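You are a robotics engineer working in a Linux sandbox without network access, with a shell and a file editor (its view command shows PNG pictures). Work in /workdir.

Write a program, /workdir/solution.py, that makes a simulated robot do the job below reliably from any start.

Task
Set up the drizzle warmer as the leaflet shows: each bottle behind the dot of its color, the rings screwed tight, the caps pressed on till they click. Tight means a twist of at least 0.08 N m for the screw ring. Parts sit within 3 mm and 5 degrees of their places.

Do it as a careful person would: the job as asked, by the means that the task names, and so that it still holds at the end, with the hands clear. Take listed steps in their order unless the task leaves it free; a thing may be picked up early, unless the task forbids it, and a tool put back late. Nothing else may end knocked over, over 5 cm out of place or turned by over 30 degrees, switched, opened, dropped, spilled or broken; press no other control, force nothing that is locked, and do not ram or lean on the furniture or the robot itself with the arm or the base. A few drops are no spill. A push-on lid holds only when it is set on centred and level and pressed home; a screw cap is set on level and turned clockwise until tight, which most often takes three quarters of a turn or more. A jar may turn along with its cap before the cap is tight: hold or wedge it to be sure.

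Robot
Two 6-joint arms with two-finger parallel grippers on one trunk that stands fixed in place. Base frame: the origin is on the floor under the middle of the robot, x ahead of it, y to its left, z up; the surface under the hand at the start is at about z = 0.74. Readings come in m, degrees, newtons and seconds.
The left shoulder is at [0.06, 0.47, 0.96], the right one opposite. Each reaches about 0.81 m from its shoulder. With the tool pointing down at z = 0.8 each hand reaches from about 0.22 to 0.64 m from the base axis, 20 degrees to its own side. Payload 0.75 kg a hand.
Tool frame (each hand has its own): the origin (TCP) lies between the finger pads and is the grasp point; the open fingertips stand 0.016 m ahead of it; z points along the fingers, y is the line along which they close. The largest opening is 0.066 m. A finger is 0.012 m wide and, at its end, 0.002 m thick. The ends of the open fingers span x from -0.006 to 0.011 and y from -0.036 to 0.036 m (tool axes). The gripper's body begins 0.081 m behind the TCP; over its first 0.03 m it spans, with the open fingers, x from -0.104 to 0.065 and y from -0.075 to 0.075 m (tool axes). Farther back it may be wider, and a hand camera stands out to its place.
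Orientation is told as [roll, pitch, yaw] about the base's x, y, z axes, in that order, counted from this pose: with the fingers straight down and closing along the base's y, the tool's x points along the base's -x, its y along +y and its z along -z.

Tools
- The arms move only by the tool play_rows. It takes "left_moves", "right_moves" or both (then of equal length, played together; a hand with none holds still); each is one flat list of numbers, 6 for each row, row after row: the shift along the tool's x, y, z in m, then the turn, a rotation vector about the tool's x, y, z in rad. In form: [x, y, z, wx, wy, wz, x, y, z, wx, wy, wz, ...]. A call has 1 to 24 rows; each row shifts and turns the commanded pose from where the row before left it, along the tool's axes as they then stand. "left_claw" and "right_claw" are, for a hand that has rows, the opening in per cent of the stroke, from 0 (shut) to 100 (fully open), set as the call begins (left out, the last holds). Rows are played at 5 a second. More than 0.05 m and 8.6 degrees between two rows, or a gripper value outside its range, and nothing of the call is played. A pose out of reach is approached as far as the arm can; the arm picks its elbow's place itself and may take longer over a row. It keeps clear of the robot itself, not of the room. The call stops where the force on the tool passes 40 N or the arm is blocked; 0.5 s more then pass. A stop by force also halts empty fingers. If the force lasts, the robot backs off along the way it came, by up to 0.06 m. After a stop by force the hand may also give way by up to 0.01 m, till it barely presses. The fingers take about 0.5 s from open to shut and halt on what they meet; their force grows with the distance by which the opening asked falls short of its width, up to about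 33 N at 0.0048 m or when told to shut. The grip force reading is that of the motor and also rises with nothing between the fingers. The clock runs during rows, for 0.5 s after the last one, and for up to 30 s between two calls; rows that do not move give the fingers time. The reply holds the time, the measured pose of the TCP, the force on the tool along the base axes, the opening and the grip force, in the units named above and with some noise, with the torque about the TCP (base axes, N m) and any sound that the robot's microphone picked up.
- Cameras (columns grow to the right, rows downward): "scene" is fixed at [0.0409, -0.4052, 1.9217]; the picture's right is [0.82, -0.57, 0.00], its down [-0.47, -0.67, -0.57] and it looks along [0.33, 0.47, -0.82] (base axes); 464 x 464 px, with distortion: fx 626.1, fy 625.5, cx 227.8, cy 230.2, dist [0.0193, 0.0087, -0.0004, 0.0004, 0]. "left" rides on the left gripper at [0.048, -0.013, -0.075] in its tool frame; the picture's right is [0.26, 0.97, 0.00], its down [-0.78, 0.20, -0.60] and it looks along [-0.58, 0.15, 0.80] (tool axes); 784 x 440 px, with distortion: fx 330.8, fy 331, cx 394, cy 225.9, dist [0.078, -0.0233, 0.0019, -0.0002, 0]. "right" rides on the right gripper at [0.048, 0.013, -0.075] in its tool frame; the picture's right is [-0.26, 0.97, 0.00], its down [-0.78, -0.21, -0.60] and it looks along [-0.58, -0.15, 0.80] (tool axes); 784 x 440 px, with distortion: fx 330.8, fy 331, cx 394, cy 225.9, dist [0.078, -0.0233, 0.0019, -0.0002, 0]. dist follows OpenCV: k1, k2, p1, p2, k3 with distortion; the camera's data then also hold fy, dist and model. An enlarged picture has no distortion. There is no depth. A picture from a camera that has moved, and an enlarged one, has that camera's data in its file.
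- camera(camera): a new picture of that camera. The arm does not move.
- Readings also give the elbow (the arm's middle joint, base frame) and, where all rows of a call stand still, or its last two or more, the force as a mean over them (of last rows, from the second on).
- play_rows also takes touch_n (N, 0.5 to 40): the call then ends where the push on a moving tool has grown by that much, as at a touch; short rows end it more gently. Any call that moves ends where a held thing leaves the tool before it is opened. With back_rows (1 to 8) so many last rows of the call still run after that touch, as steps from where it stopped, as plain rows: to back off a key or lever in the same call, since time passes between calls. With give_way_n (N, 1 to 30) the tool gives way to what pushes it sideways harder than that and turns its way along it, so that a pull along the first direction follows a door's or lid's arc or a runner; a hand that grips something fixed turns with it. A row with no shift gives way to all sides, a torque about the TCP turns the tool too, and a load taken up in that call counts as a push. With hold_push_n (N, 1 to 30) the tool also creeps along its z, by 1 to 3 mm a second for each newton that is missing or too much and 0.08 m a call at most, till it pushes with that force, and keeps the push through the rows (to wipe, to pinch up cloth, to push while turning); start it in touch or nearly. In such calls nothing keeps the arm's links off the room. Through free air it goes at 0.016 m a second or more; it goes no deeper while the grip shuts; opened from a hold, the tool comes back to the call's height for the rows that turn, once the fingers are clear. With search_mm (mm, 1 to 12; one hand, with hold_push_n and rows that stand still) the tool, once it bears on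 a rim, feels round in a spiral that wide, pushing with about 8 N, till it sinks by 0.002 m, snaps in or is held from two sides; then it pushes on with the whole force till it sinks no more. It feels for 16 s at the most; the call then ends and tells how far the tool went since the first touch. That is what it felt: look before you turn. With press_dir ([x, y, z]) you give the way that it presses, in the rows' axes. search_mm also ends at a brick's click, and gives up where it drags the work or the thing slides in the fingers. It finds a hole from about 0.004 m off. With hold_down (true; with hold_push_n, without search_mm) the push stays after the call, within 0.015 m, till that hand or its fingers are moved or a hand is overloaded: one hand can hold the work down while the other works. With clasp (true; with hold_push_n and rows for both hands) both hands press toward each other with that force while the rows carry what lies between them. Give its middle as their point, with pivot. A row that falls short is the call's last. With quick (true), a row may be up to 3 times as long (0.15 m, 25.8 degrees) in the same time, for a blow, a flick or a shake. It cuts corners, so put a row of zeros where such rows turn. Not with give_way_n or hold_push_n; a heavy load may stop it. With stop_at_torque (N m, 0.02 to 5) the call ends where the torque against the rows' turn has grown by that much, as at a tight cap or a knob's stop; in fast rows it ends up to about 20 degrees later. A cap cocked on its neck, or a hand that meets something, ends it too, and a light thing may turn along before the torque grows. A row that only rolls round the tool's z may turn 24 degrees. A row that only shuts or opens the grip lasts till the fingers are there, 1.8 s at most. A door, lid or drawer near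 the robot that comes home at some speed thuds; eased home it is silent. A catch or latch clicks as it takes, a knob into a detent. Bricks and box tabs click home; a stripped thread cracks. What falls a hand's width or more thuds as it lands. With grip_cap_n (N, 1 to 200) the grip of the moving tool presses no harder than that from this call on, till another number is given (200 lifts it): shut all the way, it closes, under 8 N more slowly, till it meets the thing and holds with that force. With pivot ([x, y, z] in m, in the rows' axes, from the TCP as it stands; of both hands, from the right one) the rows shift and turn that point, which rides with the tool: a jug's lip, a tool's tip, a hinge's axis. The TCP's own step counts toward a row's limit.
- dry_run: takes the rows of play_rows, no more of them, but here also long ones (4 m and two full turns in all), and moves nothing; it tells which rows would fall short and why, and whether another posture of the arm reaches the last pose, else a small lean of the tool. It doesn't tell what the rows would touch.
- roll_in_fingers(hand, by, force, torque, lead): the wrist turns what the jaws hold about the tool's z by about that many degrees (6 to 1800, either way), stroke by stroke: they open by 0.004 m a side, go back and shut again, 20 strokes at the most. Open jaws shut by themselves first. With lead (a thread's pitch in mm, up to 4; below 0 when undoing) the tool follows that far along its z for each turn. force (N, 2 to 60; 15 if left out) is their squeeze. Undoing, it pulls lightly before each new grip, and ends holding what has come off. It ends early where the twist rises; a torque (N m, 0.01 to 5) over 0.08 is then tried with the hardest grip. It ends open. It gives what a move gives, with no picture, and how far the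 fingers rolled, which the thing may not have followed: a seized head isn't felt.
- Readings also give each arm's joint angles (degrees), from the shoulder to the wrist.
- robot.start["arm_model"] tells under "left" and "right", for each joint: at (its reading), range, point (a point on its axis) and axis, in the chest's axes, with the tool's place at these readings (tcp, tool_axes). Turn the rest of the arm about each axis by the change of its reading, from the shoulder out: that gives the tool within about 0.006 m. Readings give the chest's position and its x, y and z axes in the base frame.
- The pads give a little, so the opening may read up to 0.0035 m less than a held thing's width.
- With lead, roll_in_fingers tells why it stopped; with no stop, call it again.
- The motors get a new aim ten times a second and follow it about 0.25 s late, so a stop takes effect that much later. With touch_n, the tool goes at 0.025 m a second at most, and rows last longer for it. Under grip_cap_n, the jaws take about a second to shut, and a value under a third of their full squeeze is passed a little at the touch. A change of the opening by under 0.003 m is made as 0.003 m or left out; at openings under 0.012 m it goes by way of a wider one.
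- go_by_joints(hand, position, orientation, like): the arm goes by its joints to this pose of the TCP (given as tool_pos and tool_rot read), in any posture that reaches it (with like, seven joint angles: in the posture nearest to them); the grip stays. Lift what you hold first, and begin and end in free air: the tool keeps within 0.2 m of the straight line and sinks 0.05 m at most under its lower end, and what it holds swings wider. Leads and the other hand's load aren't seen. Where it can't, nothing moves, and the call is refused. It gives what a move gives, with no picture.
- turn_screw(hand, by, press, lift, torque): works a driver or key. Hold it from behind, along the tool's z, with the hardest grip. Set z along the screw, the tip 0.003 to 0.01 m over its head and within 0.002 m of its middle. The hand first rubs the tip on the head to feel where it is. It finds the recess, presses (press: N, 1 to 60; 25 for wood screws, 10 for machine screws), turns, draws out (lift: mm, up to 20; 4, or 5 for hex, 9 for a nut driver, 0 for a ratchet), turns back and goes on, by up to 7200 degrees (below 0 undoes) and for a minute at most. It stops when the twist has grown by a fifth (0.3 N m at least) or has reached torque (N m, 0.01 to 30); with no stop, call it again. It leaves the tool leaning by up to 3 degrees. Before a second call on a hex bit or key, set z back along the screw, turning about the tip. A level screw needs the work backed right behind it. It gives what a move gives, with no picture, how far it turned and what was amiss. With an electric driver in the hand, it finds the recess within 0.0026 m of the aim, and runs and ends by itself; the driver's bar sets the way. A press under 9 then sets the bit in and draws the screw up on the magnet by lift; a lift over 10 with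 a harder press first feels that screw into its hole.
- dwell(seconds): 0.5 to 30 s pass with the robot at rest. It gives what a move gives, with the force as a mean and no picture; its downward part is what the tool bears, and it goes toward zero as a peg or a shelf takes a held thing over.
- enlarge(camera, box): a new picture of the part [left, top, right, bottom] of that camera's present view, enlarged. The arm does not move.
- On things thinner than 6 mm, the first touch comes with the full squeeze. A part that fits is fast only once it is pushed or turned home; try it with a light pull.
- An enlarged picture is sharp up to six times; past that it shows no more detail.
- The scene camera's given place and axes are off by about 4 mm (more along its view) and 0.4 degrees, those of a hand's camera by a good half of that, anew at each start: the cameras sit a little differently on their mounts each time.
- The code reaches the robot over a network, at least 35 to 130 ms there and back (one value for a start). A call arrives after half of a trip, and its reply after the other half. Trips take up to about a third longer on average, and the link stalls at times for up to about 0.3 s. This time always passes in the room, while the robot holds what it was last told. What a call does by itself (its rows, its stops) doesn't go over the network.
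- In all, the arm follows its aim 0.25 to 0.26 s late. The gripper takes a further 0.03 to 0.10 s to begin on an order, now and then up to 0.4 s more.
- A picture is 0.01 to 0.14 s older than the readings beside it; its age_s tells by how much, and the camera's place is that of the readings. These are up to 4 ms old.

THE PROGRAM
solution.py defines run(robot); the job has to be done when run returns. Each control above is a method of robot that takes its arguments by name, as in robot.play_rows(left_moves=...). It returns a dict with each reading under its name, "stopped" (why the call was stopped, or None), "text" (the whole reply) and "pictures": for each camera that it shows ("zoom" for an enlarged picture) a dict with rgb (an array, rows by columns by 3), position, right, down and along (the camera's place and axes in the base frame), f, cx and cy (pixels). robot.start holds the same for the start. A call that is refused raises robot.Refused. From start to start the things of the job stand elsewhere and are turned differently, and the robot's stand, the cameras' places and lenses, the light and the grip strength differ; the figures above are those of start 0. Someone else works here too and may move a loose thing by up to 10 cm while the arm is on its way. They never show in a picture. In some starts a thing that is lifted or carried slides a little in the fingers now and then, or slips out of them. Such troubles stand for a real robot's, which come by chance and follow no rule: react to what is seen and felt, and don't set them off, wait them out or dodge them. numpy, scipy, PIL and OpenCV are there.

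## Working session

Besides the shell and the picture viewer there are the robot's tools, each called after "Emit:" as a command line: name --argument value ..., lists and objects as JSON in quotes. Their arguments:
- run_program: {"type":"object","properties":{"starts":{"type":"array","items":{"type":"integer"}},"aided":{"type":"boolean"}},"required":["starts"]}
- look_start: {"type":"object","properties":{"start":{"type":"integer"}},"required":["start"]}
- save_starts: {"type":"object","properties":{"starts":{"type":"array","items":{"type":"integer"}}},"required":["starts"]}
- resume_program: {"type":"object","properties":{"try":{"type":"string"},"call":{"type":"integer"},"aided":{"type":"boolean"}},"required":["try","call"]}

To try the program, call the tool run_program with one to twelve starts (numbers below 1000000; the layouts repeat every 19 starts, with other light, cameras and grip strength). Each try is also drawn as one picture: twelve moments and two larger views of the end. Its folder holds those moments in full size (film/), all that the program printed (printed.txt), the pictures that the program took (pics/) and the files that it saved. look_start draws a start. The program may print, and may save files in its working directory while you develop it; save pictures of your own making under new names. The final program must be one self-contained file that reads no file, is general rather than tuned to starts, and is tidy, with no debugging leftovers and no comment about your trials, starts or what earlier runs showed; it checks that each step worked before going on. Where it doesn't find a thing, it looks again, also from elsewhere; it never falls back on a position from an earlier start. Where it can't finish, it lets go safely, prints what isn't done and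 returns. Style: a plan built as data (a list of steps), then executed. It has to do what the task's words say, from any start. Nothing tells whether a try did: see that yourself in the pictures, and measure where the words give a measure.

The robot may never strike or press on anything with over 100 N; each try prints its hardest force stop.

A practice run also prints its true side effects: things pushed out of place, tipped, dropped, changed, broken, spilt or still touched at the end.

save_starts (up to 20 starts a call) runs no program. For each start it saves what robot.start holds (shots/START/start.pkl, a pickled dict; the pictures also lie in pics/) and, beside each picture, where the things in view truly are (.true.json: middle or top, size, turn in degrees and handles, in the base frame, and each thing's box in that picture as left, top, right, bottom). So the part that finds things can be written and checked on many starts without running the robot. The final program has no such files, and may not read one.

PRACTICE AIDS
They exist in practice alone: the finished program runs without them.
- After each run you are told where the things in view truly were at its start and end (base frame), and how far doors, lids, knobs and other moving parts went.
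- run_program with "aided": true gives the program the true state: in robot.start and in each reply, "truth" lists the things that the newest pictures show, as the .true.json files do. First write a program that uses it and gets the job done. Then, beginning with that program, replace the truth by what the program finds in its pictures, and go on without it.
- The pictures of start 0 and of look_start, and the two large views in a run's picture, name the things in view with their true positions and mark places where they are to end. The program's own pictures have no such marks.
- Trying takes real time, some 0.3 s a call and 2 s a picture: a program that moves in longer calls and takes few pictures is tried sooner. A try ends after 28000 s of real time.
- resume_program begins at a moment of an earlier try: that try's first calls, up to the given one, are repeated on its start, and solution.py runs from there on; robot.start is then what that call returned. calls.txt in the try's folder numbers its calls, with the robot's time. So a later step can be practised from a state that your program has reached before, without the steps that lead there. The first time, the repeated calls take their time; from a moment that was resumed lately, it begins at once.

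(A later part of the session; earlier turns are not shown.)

```bash
cd /workdir && ls && wc -l src/*.py exp/*.py && cat build.sh
```

```text
__pycache__
build.sh
exp
pics
runs
shots
solution.py
src
start0
tmp
   24 src/00_head.py
   84 src/10_geom.py
   66 src/20_kin.py
   92 src/25_view.py
  238 src/26_shape.py
   70 src/27_parts.py
  194 src/30_arm.py
  129 src/40_calib.py
   79 exp/ba.py
   47 exp/base.py
   75 exp/boxfit.py
   46 exp/cal0.py
   37 exp/dev.py
    6 exp/f1.py
   48 exp/f2.py
   45 exp/f3.py
   14 exp/h1.py
   22 exp/h2.py
   16 exp/h3.py
    5 exp/h4.py
   22 exp/lay.py
   13 exp/m1.py
   18 exp/m2.py
   31 exp/model.py
   20 exp/mount.py
   20 exp/noise.py
   17 exp/quant.py
    6 exp/sheet.py
   10 exp/t3.py
   40 exp/t_cal.py
   28 exp/t_cal2.py
   46 exp/x_geo.py
   24 exp/x_lin.py
   19 exp/x_mot.py
   20 exp/x_q.py
 1671 total
#!/bin/bash
# build.sh [extra files appended]
cd /workdir; cat src/[0-9]*.py "$@" > solution.py; python -m py_compile solution.py
```

```bash
cd /workdir && cat src/00_head.py src/10_geom.py src/20_kin.py src/25_view.py
```

```text
"""Sets up the drizzle warmer as its leaflet shows.

The arms first calibrate themselves from their own pictures. The plan (see PLAN) is then
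worked off step by step; every step looks, acts and checks its result.
Lengths are in metres and angles in radians unless a name or a docstring says otherwise.
"""
import itertools

import cv2
import numpy as np
from scipy import ndimage, sparse
from scipy.spatial import ConvexHull
from scipy.spatial.transform import Rotation

MM = 0.001
DEG = np.pi / 180
X, Y, Z = np.eye(3)
TABLE = 0.74


class Setback(Exception):
    """An attempt did not work out; the step may be tried again."""


# ---------------------------------------------------------------------------------------------
# Frames
# ---------------------------------------------------------------------------------------------

def turn(vector):
    """Rotation matrix of a rotation vector."""
    return cv2.Rodrigues(np.asarray(vector, float))[0]


def rotvec(matrix):
    return Rotation.from_matrix(matrix).as_rotvec()


def frame(position=(0, 0, 0), axes=np.eye(3)):
    out = np.eye(4)
    out[:3, :3], out[:3, 3] = axes, position
    return out


def flat(x, y, z, yaw=0.0):
    return frame((x, y, z), turn(Z * yaw))


def inverse(pose):
    return frame(-pose[:3, 3] @ pose[:3, :3], pose[:3, :3].T)


def apply(pose, points):
    return np.asarray(points, float) @ pose[:3, :3].T + pose[:3, 3]


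def shifted(pose, step):
    return frame(pose[:3, 3] + step, pose[:3, :3])


def nudged(pose, twist):
    """The pose shifted by twist[:3] and turned about its own origin by twist[3:]."""
    return frame(pose[:3, 3] + twist[:3], turn(twist[3:]) @ pose[:3, :3])


def difference(pose, other):
    """The twist that nudges `other` onto `pose`."""
    return np.r_[pose[:3, 3] - other[:3, 3], rotvec(pose[:3, :3] @ other[:3, :3].T)]


def swung(pose, point, vector):
    """The pose turned by a rotation vector about a point."""
    spin = turn(vector)
    return frame(point + spin @ (pose[:3, 3] - point), spin @ pose[:3, :3])


def norm(vector):
    return float(np.linalg.norm(vector))


def unit(vectors):
    return vectors / np.maximum(np.linalg.norm(vectors, axis=-1, keepdims=True), 1e-12)


def wrap(angle, period=2 * np.pi):
    return (angle + period / 2) % period - period / 2


def heading(vector):
    return np.arctan2(vector[1], vector[0])


def yaw_of(pose):
    return heading(pose[:3, 0])


def lean_of(pose):
    """Angle between the pose's z axis and the vertical."""
    return np.arccos(np.clip(pose[2, 2], -1, 1))


DOWN = np.diag([-1.0, 1.0, -1.0])


def hand_pose(position, yaw, tilt=0.0):
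    """Tool pose that faces `yaw` and points `tilt` forward of straight down."""
    return frame(position, turn(Z * yaw) @ turn(-Y * tilt) @ DOWN)


# ---------------------------------------------------------------------------------------------
# Arm kinematics
# ---------------------------------------------------------------------------------------------

UPPER_ARM = np.array([0.05955, 0.0, 0.3])
FOREARM = 0.3
HAND = 0.1997
JOINT_LOW = np.array([-170, -95, 28, -165, 8, -170]) * DEG
JOINT_HIGH = np.array([170, 66, 170, 165, 122, 170]) * DEG
LUMPED_MASSES = (1.0, 0.8, 0.9)


class Linkage:
    """Joints: azimuth, shoulder, elbow, forearm roll, wrist pitch, tool spin."""

    def __init__(self, shoulder):
        self.shoulder = np.asarray(shoulder, float)

    def chain(self, q):
        """Tool pose, and the axis and a point of every joint."""
        base = turn(Z * q[0])
        elbow = self.shoulder + base @ turn(Y * q[1]) @ UPPER_ARM
        forearm = base @ turn(Y * (q[1] + q[2]))
        wrist = elbow + forearm[:, 2] * FOREARM
        rolled = forearm @ turn(Z * q[3])
        tool = rolled @ turn(Y * q[4]) @ turn(Z * q[5])
        axes = np.array([Z, base[:, 1], base[:, 1], forearm[:, 2], rolled[:, 1], tool[:, 2]])
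        points = np.array([self.shoulder, self.shoulder, elbow, wrist, wrist, wrist])
        return frame(wrist + tool[:, 2] * HAND, tool), axes, points

    def pose(self, q):
        return self.chain(q)[0]

    def jacobian(self, q):
        tool, axes, points = self.chain(q)
        return np.vstack([np.cross(axes, tool[:3, 3] - points).T, axes.T])

    def gravity(self, q):
        """Rough torque of the arm's own weight on every joint."""
        tool, axes, points = self.chain(q)
        places = (points[2], points[3], points[3] + tool[:3, 2] * HAND / 2)
        torque = np.zeros(6)
        for mass, place, joints in zip(LUMPED_MASSES, places, (2, 3, 6)):
            torque[:joints] -= 9.8 * mass * np.cross(axes, place - points)[:joints, 2]
        return torque

    def joints(self, pose):
        """Elbow-up posture for a tool pose; the arm is stretched toward one out of reach."""
        reach = pose[:3, 3] - HAND * pose[:3, 2] - self.shoulder
        upper, bend = norm(UPPER_ARM), np.arctan2(UPPER_ARM[0], UPPER_ARM[2])
        span = np.clip(norm(reach), 0.02, upper + FOREARM - 1e-6)
        azimuth = heading(reach)
        shoulder = (np.arctan2(norm(reach[:2]), reach[2]) - bend
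                    - np.arccos((upper ** 2 + span ** 2 - FOREARM ** 2) / (2 * upper * span)))
        elbow = np.arccos((span ** 2 - upper ** 2 - FOREARM ** 2) / (2 * upper * FOREARM)) + bend
        wrist = (turn(Z * azimuth) @ turn(Y * (shoulder + elbow))).T @ pose[:3, :3]
        return np.array([azimuth, shoulder, elbow, heading(wrist[:, 2]),
                         np.arccos(np.clip(wrist[2, 2], -1, 1)),
                         np.arctan2(wrist[2, 1], -wrist[2, 0])])

    def margin(self, pose):
        """How far the nearest joint is from its working limit; negative if out of reach."""
        q = self.joints(pose)
        return min((q - JOINT_LOW).min(), (JOINT_HIGH - q).min())


# ---------------------------------------------------------------------------------------------
# Pictures
# ---------------------------------------------------------------------------------------------

class View:
    """A picture with its lens and the calibrated pose of its camera."""

    def __init__(self, picture, arm=None):
        self.rgb = np.ascontiguousarray(picture["rgb"], np.uint8)
        self.size = np.array(self.rgb.shape[1::-1])
        self.focal = np.array([picture["f"], picture.get("fy", picture["f"])])
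        self.centre = np.array([picture["cx"], picture["cy"]])
        self.bend = np.array(picture.get("dist", np.zeros(5)), float)
        self.arm, self.cache = arm, {}
        if arm:
            self.joints, self.opening = arm.q.copy(), arm.opening
            self.pose, self.tool = arm.camera_pose(arm.q, arm.errors), arm.here
        else:
            self.tool = None
            self.pose = frame(picture["position"],
                              np.array([picture[k] for k in ("right", "down", "along")]).T)

    @property
    def eye(self):
        return self.pose[:3, 3]

    def pixels(self, local):
        """Pixels of points given in the camera's frame."""
        spot = local[..., :2] / np.maximum(local[..., 2:], 0.005)
        x, y = spot[..., 0], spot[..., 1]
        k1, k2, p1, p2, _ = self.bend
        square = np.minimum(x * x + y * y, 2.2)
        skew = np.stack([2 * p1 * x * y + p2 * (square + 2 * x * x),
                         p1 * (square + 2 * y * y) + 2 * p2 * x * y], -1)
        return (spot * (1 + k1 * square + k2 * square ** 2)[..., None] + skew) * self.focal + self.centre

    def project(self, points):
        return self.pixels((np.asarray(points) - self.eye) @ self.pose[:3, :3])

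    def normalised(self, pixels):
        lens = np.array([[self.focal[0], 0, self.centre[0]], [0, self.focal[1], self.centre[1]], [0, 0, 1]])
        spots = np.asarray(pixels, float).reshape(-1, 1, 2)
        return cv2.undistortPointsIter(spots, lens, self.bend, None, None, (3, 20, 1e-8))[:, 0]

    def rays(self, pixels):
        spots = self.normalised(pixels)
        return unit(np.c_[spots, np.ones(len(spots))]) @ self.pose[:3, :3].T

    def at_height(self, pixels, height):
        rays = self.rays(pixels)
        return self.eye + rays * ((height - self.eye[2]) / np.minimum(rays[:, 2:], -0.02))

    def scale(self, point):
        """Pixels per metre at a point."""
        return self.focal[0] / max((point - self.eye) @ self.pose[:3, 2], 0.02)

    def shows(self, points, border=0):
        spots = self.project(points)
        ahead = (np.asarray(points) - self.eye) @ self.pose[:3, 2] > 0.02
        return ahead & np.all((spots > border) & (spots < self.size - 1 - border), axis=-1)

    def behind_fingers(self, points, margin=0.8 * MM):
        """Whether a finger of the camera's own hand stands between points and the lens."""
        hidden = np.zeros(len(points), bool)
        if self.tool is None:
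            return hidden
        for side, planes in itertools.product((1, -1), FINGER_PLANES):
            ends = apply(inverse(self.tool), np.vstack([self.eye, points])) * [1, side, 1] - Y * self.opening / 2
            heights = ends @ planes[:, :3].T + planes[:, 3] - margin
            rise = heights[1:] - heights[0]
            crossing = -heights[0] / np.where(abs(rise) < 1e-9, 1e-9, rise)
            enters = np.where(rise < 0, crossing, 0).max(1)
            leaves = np.where(rise >= 0, crossing, 1).min(1)
            hidden |= np.maximum(enters, 0) < np.minimum(leaves, 1)
        return hidden

    def fingers(self, margin):
        """Mask of the pixels that the camera's own fingers cover."""
        grid = np.stack(np.meshgrid(*(np.arange(2, n, 4) for n in self.size)), -1)
        hidden = self.behind_fingers(self.eye + self.rays(grid), margin).reshape(grid.shape[:2])
        return cv2.resize(hidden.astype(np.uint8), tuple(self.size), interpolation=cv2.INTER_NEAREST) > 0

    @property
    def faint(self):
        """Contrast per pixel at which an edge begins to stand out of this picture's grain."""
        if "faint" not in self.cache:
            smooth = np.log(cv2.GaussianBlur(self.rgb.astype(np.float32), (0, 0), 1.0) + 20)
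            grain = np.linalg.norm(np.diff(smooth[::3], axis=1), axis=2)
            self.cache["faint"] = 0.008 + 1.5 * float(np.percentile(grain, 35))
        return self.cache["faint"]
```

```bash
cd /workdir && cat src/26_shape.py src/27_parts.py
```

```text
# ---------------------------------------------------------------------------------------------
# Shapes, and fitting their outlines to pictures
# ---------------------------------------------------------------------------------------------

# How the colour changes across an edge, going outward; ANY takes every change.
ANY, LIGHT_IN, DARK_IN, PURPLE_IN, RED_IN = range(5)
CUES = unit(np.array([[0, 0, 0], [-1, -1, -1], [1, 1, 1], [-1, 2, -1], [-2, 1, 1.0]])).astype(np.float32)
BINS = 16
MARCH = np.cumsum(0.6 * MM * 1.13 ** np.arange(28))


class Loft:
    """A stack of circles (z, radius) or rounded boxes (z, half x, half y, radius), given in mm.

    `rims` and `limbs` name the levels and the side bands whose edges show, each with its cue.
    """

    def __init__(self, levels, at=(0, 0), hollow=False, rims=None, limbs=None):
        rows = [row if len(row) == 4 else (row[0], row[1], row[1], row[1]) for row in levels]
        self.levels, self.at = np.array(rows, float) * MM, np.array([*at, 0.0]) * MM
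        self.hollow, self.rims, self.limbs = hollow, rims or {}, limbs or {}

    def rim(self, level, angles):
        """Points of a level whose outward directions have these angles."""
        z, half_x, half_y, radius = self.levels[level]
        out = np.c_[np.cos(angles), np.sin(angles), np.zeros(len(angles))]
        return self.at + np.sign(out) * [half_x - radius, half_y - radius, 0] + out * radius + Z * z, out

    def contains(self, points, slack):
        """Whether points lie more than `slack` inside the side walls."""
        local, z = points - self.at, self.levels[:, 0]
        half_x, half_y, radius = (np.interp(local[..., 2], z, self.levels[:, k]) for k in (1, 2, 3))
        dx, dy = abs(local[..., 0]) - half_x + radius, abs(local[..., 1]) - half_y + radius
        gap = np.hypot(np.maximum(dx, 0), np.maximum(dy, 0)) + np.minimum(np.maximum(dx, dy), 0) - radius
        return (gap < -slack) & (local[..., 2] > z[0] + slack) & (local[..., 2] < z[-1] - slack)

    def edges(self, eye, spacing):
        """Samples of the edges seen from `eye`, as (points, tangents, outward directions, cue)."""
        angles = (np.arange(97) + 0.5) * 2 * np.pi / 96
        for level, cue in self.rims.items():
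            points, out = self.rim(level, angles)
            way = np.r_[0, np.cumsum(np.linalg.norm(np.diff(points, axis=0), axis=1))]
            stops = np.linspace(0, way[-1], max(12, int(way[-1] / spacing)), endpoint=False)
            points, out = (np.stack([np.interp(stops, way, c) for c in a.T], 1) for a in (points, out))
            yield points, np.cross(Z, unit(out)), unit(out), cue
        for band, cue in self.limbs.items():
            (low, out), (high, _) = self.rim(band, angles), self.rim(band + 1, angles)
            facing = (np.cross(np.cross(Z, out), high - low) * (eye - low)).sum(1)
            for k in np.nonzero(facing[:-1] * facing[1:] < 0)[0]:
                share = facing[k] / (facing[k] - facing[k + 1])
                angle = angles[k:k + 1] + share * (angles[1] - angles[0])
                (start, normal), (end, _) = self.rim(band, angle), self.rim(band + 1, angle)
                yield (*line_samples(start[0], end[0], normal[0], spacing), cue)


def line_samples(start, end, outward, spacing):
    count = max(2, int(norm(end - start) / spacing))
    points = start + (np.arange(count)[:, None] + 0.5) / count * (end - start)
    return points, np.tile(unit(end - start), (count, 1)), np.tile(outward, (count, 1))


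class Shape:
    """A solid made of lofts, less the hollow ones."""

    def __init__(self, *lofts):
        self.lofts = lofts
        solid = [loft for loft in lofts if not loft.hollow]
        self.height = max(loft.levels[:, 0].max() for loft in solid)
        self.half = np.max([loft.levels[:, 1:3].max(0) + abs(loft.at[:2]) for loft in solid], axis=0)
        self.radius = max(norm(self.half - solid[0].levels[0, 3]) + solid[0].levels[0, 3], self.half.max())

    def contains(self, points, slack=0.15 * MM):
        inside = np.any([loft.contains(points, slack) for loft in self.lofts if not loft.hollow], axis=0)
        for loft in self.lofts:
            if loft.hollow:
                inside &= ~loft.contains(points, -slack)
        return inside

    def hides(self, points, eye, slack=0.15 * MM):
        """Whether the solid stands between points and the eye (both in its own frame)."""
        ways = unit(eye - points)
        reach = norm([self.radius, self.height / 2])
        first = np.maximum(((Z * self.height / 2 - points) * ways).sum(1) - reach, 0)
        steps = np.r_[MARCH, np.linspace(0, 2 * reach, 30)[1:]]
        return self.contains(points[:, None] + ways[:, None] * (first[:, None] + steps)[..., None], slack).any(1)

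    def edges(self, eye, spacing):
        return [edge for loft in self.lofts for edge in loft.edges(eye, spacing)]


class Outline:
    """The samples of a posed shape's edges that one view shows."""

    def __init__(self, shape, pose, view, others=(), pixels=6.0):
        eye = apply(inverse(pose), view.eye)
        edges = shape.edges(eye, max(pixels / view.scale(pose[:3, 3]), shape.radius / 45))
        points, tangents, outward = (np.vstack([edge[k] for edge in edges]) for k in range(3))
        cues = np.concatenate([np.full(len(edge[0]), edge[3]) for edge in edges])
        facing = ~shape.hides(points, eye)
        points = apply(pose, points)
        spots = view.project(points)
        along = unit(view.project(points + 1e-4 * tangents @ pose[:3, :3].T) - spots)
        normals = np.c_[-along[:, 1], along[:, 0]]
        out = ((view.project(points + 1e-4 * outward @ pose[:3, :3].T) - spots) * normals).sum(1)
        shown = facing & view.shows(points, 4)
        if shape is not FINGERTIPS:
            shown &= ~view.behind_fingers(points)
        for other, place in others:
            if shown.any():
                shown[shown] = ~other.hides(apply(inverse(place), points[shown]),
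                                            apply(inverse(place), view.eye), -0.7 * MM)
        self.view, self.share = view, shown.sum() / max(facing.sum(), 1)
        self.points, self.spots, self.cues = points[shown], spots[shown], cues[shown]
        self.normals = (normals * np.where(out < 0, -1, 1)[:, None])[shown]

    def slopes(self, origin, freedom):
        """Pixel motion of every sample for each column of `freedom` (twists about `origin`)."""
        moves = freedom[:3].T[:, None] + np.cross(freedom[3:].T[:, None], self.points - origin)
        return (self.view.project(self.points + 0.01 * moves) - self.spots).transpose(1, 2, 0) / 0.01

    def nearest_edges(self, reach=4):
        """Distance along each normal to the best edge near the sample, and that edge's clearness."""
        steps = np.arange(-reach - 3, reach + 3.1, 0.5)
        along = self.normals[:, ::-1] * [-1, 1]
        grid = (self.spots[:, None] + steps[:, None] * self.normals[:, None]).astype(np.float32)
        colours = self.view.rgb.astype(np.float32)
        lines = np.mean([cv2.remap(colours, grid + (k * along[:, None]).astype(np.float32), None,
                                   cv2.INTER_LINEAR, borderMode=cv2.BORDER_REPLICATE)
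                         for k in (-2, -1, 0, 1, 2)], axis=0)
        change = 2 * ndimage.gaussian_filter1d(lines, 1.6, axis=1, order=1) / (lines.mean(1, keepdims=True) + 20)
        strength = np.where((self.cues == ANY)[:, None], np.linalg.norm(change, axis=2),
                            np.einsum("nkc,nc->nk", change, CUES[self.cues]))
        before, here, after = strength[:, :-2], strength[:, 1:-1], strength[:, 2:]
        peaks = np.where((here >= before) & (here > after), clearness(here, self.view), 0)
        best = (peaks * np.exp(-0.5 * (steps[1:-1] / (0.6 * reach)) ** 2)).argmax(1)
        a, b, c, clear = (values[np.arange(len(best)), best] for values in (before, here, after, peaks))
        return steps[1:-1][best] + 0.25 * np.clip((c - a) / np.maximum(2 * b - a - c, 1e-6), -1, 1), clear


def clearness(strength, view):
    """Maps an edge's contrast per pixel to 0..1."""
    power = np.maximum(strength, 0) ** 2
    return power / (power + view.faint ** 2)


def edge_maps(view, cue, shrink, slack):
    """For every direction, how clearly an edge of this cue lies within `slack` of each pixel."""
    if (cue, shrink) not in view.cache:
        small = cv2.resize(view.rgb, None, fx=1 / shrink, fy=1 / shrink, interpolation=cv2.INTER_AREA)
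        smooth = np.log(cv2.GaussianBlur(small.astype(np.float32), (0, 0), 0.9) + 20)
        dx, dy = (cv2.Sobel(smooth, cv2.CV_32F, i, 1 - i, scale=0.125) for i in (1, 0))
        if cue == ANY:
            xx, xy, yy = (dx * dx).sum(2), (dx * dy).sum(2), (dy * dy).sum(2)
            size, angle = np.sqrt(xx + yy), 0.5 * np.arctan2(2 * xy, xx - yy)
        else:
            size, angle = cv2.cartToPolar(dx @ CUES[cue], dy @ CUES[cue])
        clear = 255 * clearness(size, view) * (0.4 + 0.6 * size / (cv2.dilate(size, np.ones((3, 3))) + 1e-6))
        agree = [np.cos(angle - k * np.float32(2 * np.pi / BINS)) for k in range(BINS)]
        view.cache[cue, shrink] = [(clear * np.square(np.square(a * a * (a > 0) if cue else a * a))).astype(np.uint8)
                                   for a in agree]
    if not slack:
        return np.array(view.cache[cue, shrink])
    box = (2 * slack + 1,) * 2
    return np.array([cv2.blur(cv2.dilate(m, np.ones(box)), box) for m in view.cache[cue, shrink]])


def search(outlines, origin, freedom):
    """Coarse to fine: the mix of the freedoms that lays most samples on edges."""
    random = np.random.default_rng(0)
    outlines = [o for o in outlines if len(o.points)]
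    slopes = [o.slopes(origin, freedom) for o in outlines]
    sway = np.sqrt(np.vstack([(s ** 2).sum(1) for s in slopes]).mean(0))
    trials = 1.3 * random.normal(size=(3000, len(sway)))
    blur = max(norm(sway) / 7, 1.0)
    for _ in range(5):
        score, count = -0.006 * (trials ** 2).sum(1), sum(min(len(o.points), 160) for o in outlines)
        for outline, slope in zip(outlines, slopes):
            some = np.linspace(0, len(slope) - 1, min(len(slope), 160)).astype(int)
            shrink = 2 if outline.view.focal[0] > 600 or blur > 3 else 1
            bins = np.round(np.arctan2(*outline.normals[some].T[::-1]) * BINS / (2 * np.pi)).astype(int) % BINS
            spots = (outline.spots[some, :, None] + slope[some] @ trials.T + 0.5) / shrink
            for cue in set(outline.cues[some]):
                maps = edge_maps(outline.view, cue, shrink, int(blur / shrink))
                own = outline.cues[some] == cue
                u, v = (np.clip(spots[own, k], 0, maps.shape[2 - k] - 1).astype(int) for k in (0, 1))
                score += maps[bins[own, None], v, u].sum(0) / (255.0 * count)
        best = trials[np.argsort(-score)[:60]]
        jitter = np.minimum(0.8 * blur / np.maximum(sway, 1e-6), 0.4)
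        trials = np.vstack([best, np.repeat(best, 24, 0) + jitter * random.normal(size=(1440, len(sway)))])
        blur = max(blur * 0.55, 0.7)
    return best[0]


class Fit:
    """A shape fitted to views, starting from `pose` and free along the 1-sigma twists in `freedom`.

    `support` is the share of the shown outline that lies on edges, `share` how much of it shows.
    """

    def __init__(self, shape, pose, views, freedom, others=(), coarse=True):
        self.pose, self.support, self.share = pose, 0.0, 0.0
        origin, state = pose[:3, 3], np.zeros(freedom.shape[1])
        for reach in ([None] if coarse else []) + [4, 3, 2, 2]:
            self.outlines = [o for o in (Outline(shape, self.pose, v, others) for v in views) if len(o.points)]
            if sum(len(o.points) for o in self.outlines) < 12:
                self.support = 0.0
                return
            if reach is None:
                state = search(self.outlines, origin, freedom)
            else:
                state = self.refined(state, freedom, reach)
            self.pose = nudged(pose, freedom @ state)
        self.share = max(o.share for o in self.outlines)

    def refined(self, state, freedom, reach):
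        slope = np.vstack([np.einsum("nak,na->nk", o.slopes(self.pose[:3, 3], freedom), o.normals)
                           for o in self.outlines])
        gap, clear = np.hstack([o.nearest_edges(reach) for o in self.outlines])
        near = np.concatenate([np.full(len(o.points), np.hypot(0.7, 0.1 * MM * o.view.scale(self.pose[:3, 3])))
                               for o in self.outlines])
        change = np.zeros(len(state))
        for _ in range(4):
            agree = clear / (1 + ((gap - slope @ change) / near) ** 2) ** 2
            weight = agree / near ** 2 * min(1, 60 / len(gap))
            normal = slope.T @ (slope * weight[:, None]) + np.eye(len(state))
            change = np.linalg.solve(normal, slope.T @ (weight * gap) - state)
        self.support = float((clear / (1 + ((gap - slope @ change) / (1.5 * near)) ** 4)).mean())
        self.covariance = freedom @ np.linalg.inv(normal) @ freedom.T
        return state + change


def freedoms(shift=(0, 0, 0), spin=(0, 0, 0), axes=np.eye(3), lever=(0, 0, 0)):
    """Twists along and about `axes` (mm, degrees); `lever` leads from the turns' centre to the origin."""
    shifts = [np.r_[axis * size * MM, 0, 0, 0] for axis, size in zip(axes.T, shift) if size]
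    spins = [np.r_[np.cross(axis, lever), axis] * size * DEG for axis, size in zip(axes.T, spin) if size]
    return np.array(shifts + spins).T


# ---------------------------------------------------------------------------------------------
# The kit and the gripper. Every part's origin is the middle of its foot. The warmer's origin lies
# under the middle of its well, its x axis runs along the well and its dots are on the -y side.
# ---------------------------------------------------------------------------------------------

SLOT_X = (-84, -28, 28, 84)
DOT_Y, DOT_RADIUS = -46, 9.4
PROBE_HOLE = (134, 0)

WARMER = Shape(
    Loft([(0, 152, 56, 8), (50, 152, 56, 8)], at=(0, -12), rims={1: LIGHT_IN}),
    Loft([(16, 115.75, 25.75, 2), (50, 115.75, 25.75, 2)], hollow=True, rims={1: DARK_IN}),
    Loft([(20, 2.2, 2.2, 1.5), (50, 2.2, 2.2, 1.5)], at=PROBE_HOLE, hollow=True, rims={1: DARK_IN}),
    *[Loft([(49.9, DOT_RADIUS), (50, DOT_RADIUS)], at=(x, DOT_Y), rims={1: DARK_IN}) for x in SLOT_X])
LINER = Shape(
    Loft([(0, 115, 25, 6), (45.5, 115, 25, 6)], rims={1: PURPLE_IN}),
    Loft([(2, 113, 23, 4), (46, 113, 23, 4)], hollow=True))
COVER = Shape(
    Loft([(0, 119, 29, 1.5), (13, 119, 29, 1.5)], rims={1: PURPLE_IN}),
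    Loft([(0, 116, 26, 1), (9, 116, 26, 1)], hollow=True),
    *[Loft([(9, 19, 19, 7), (13, 19, 19, 7)], at=(x, 0), hollow=True, rims={0: ANY, 1: ANY}) for x in SLOT_X])
BOTTLE = Shape(
    Loft([(0, 18, 18, 6), (72, 18, 18, 6), (76, 18, 18, 6), (85, 12.5, 12.5, 4)],
         rims={0: ANY, 1: ANY, 2: ANY}, limbs={0: ANY, 1: ANY}),
    Loft([(85, 11.3), (93, 11.3), (94, 12), (99, 12), (100, 11.3)], rims={4: ANY}, limbs={0: ANY}),
    Loft([(100, 7.8), (108.5, 7.8), (110, 6.5)], rims={1: ANY}, limbs={0: ANY}),
    Loft([(110, 5), (110.1, 5)], rims={1: ANY}))
NOZZLE = Shape(
    Loft([(0, 12), (2, 12)], rims={1: ANY}),
    Loft([(2, 9.5), (13, 9.5), (24, 6)], rims={0: ANY, 2: ANY}, limbs={0: ANY, 1: ANY}),
    Loft([(24, 3.9), (31.5, 3.9), (33, 2.7)], rims={2: ANY}, limbs={0: ANY}),
    Loft([(30, 1.3), (33, 1.3)], hollow=True, rims={1: DARK_IN}))
RING = Shape(
    Loft([(0, 16.3), (13, 16.3), (14, 15.5)], rims={0: ANY, 1: PURPLE_IN}, limbs={0: ANY}),
    Loft([(0, 13), (11.5, 13), (11.6, 10.3), (14, 10.3)], hollow=True, rims={3: ANY}))
CAP = Shape(
    Loft([(0, 6.9), (17, 6.9), (19, 5.4)], rims={0: RED_IN, 1: RED_IN, 2: RED_IN}, limbs={0: RED_IN}),
    Loft([(0, 4.3), (9, 4.3)], hollow=True, rims={0: DARK_IN}))
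PROBE = Shape(
    Loft([(68, 14.5), (80, 14.5)], rims={0: ANY, 1: ANY}, limbs={0: ANY}),
    Loft([(0, 0.5), (3, 1.6), (68, 1.6)], limbs={0: ANY, 1: ANY}))

# One finger in the tool frame (mm), with y counted outward from its tip.
FINGER_PIECES = [np.array([[-0.9, 0, 16.3], [9.4, 0, 16.5], [9.4, 2, 16.5], [-0.9, 2, 16.3],
                           [-24, 6.3, -48], [20.3, 5.4, -38], [20.3, 24.4, -38], [-24, 30, -48]]),
                 np.array([(x, y, z) for x, z in ((15, -37), (26, -45), (28, -51), (25, -57), (20, -71),
                                                  (-31, -71), (-30, -50)) for y in (6, 30)])]
FINGER_PLANES = [ConvexHull(piece * MM).equations for piece in FINGER_PIECES]
FINGER_EDGES = [([9.38, 0, 16.51], [-0.87, -0.16, 16.2], Z),
                ([-0.87, -0.16, 16.2], [-15.22, 3.78, -23.8], -X),
                ([9.19, 2.89, 14.56], [14.97, 14.44, -13.44], X)]


class Fingertips:
    """The edges that the open fingers show against the room."""
    radius = 0.04

    @staticmethod
    def edges(eye, spacing):
        return [(*line_samples(*((np.array([start, end]) * MM + Y * STROKE / 2) * [1, side, 1]), out, spacing), DARK_IN)
                for start, end, out in FINGER_EDGES for side in (1, -1)]

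    @staticmethod
    def hides(points, eye):
        return np.zeros(len(points), bool)


FINGERTIPS = Fingertips()
```

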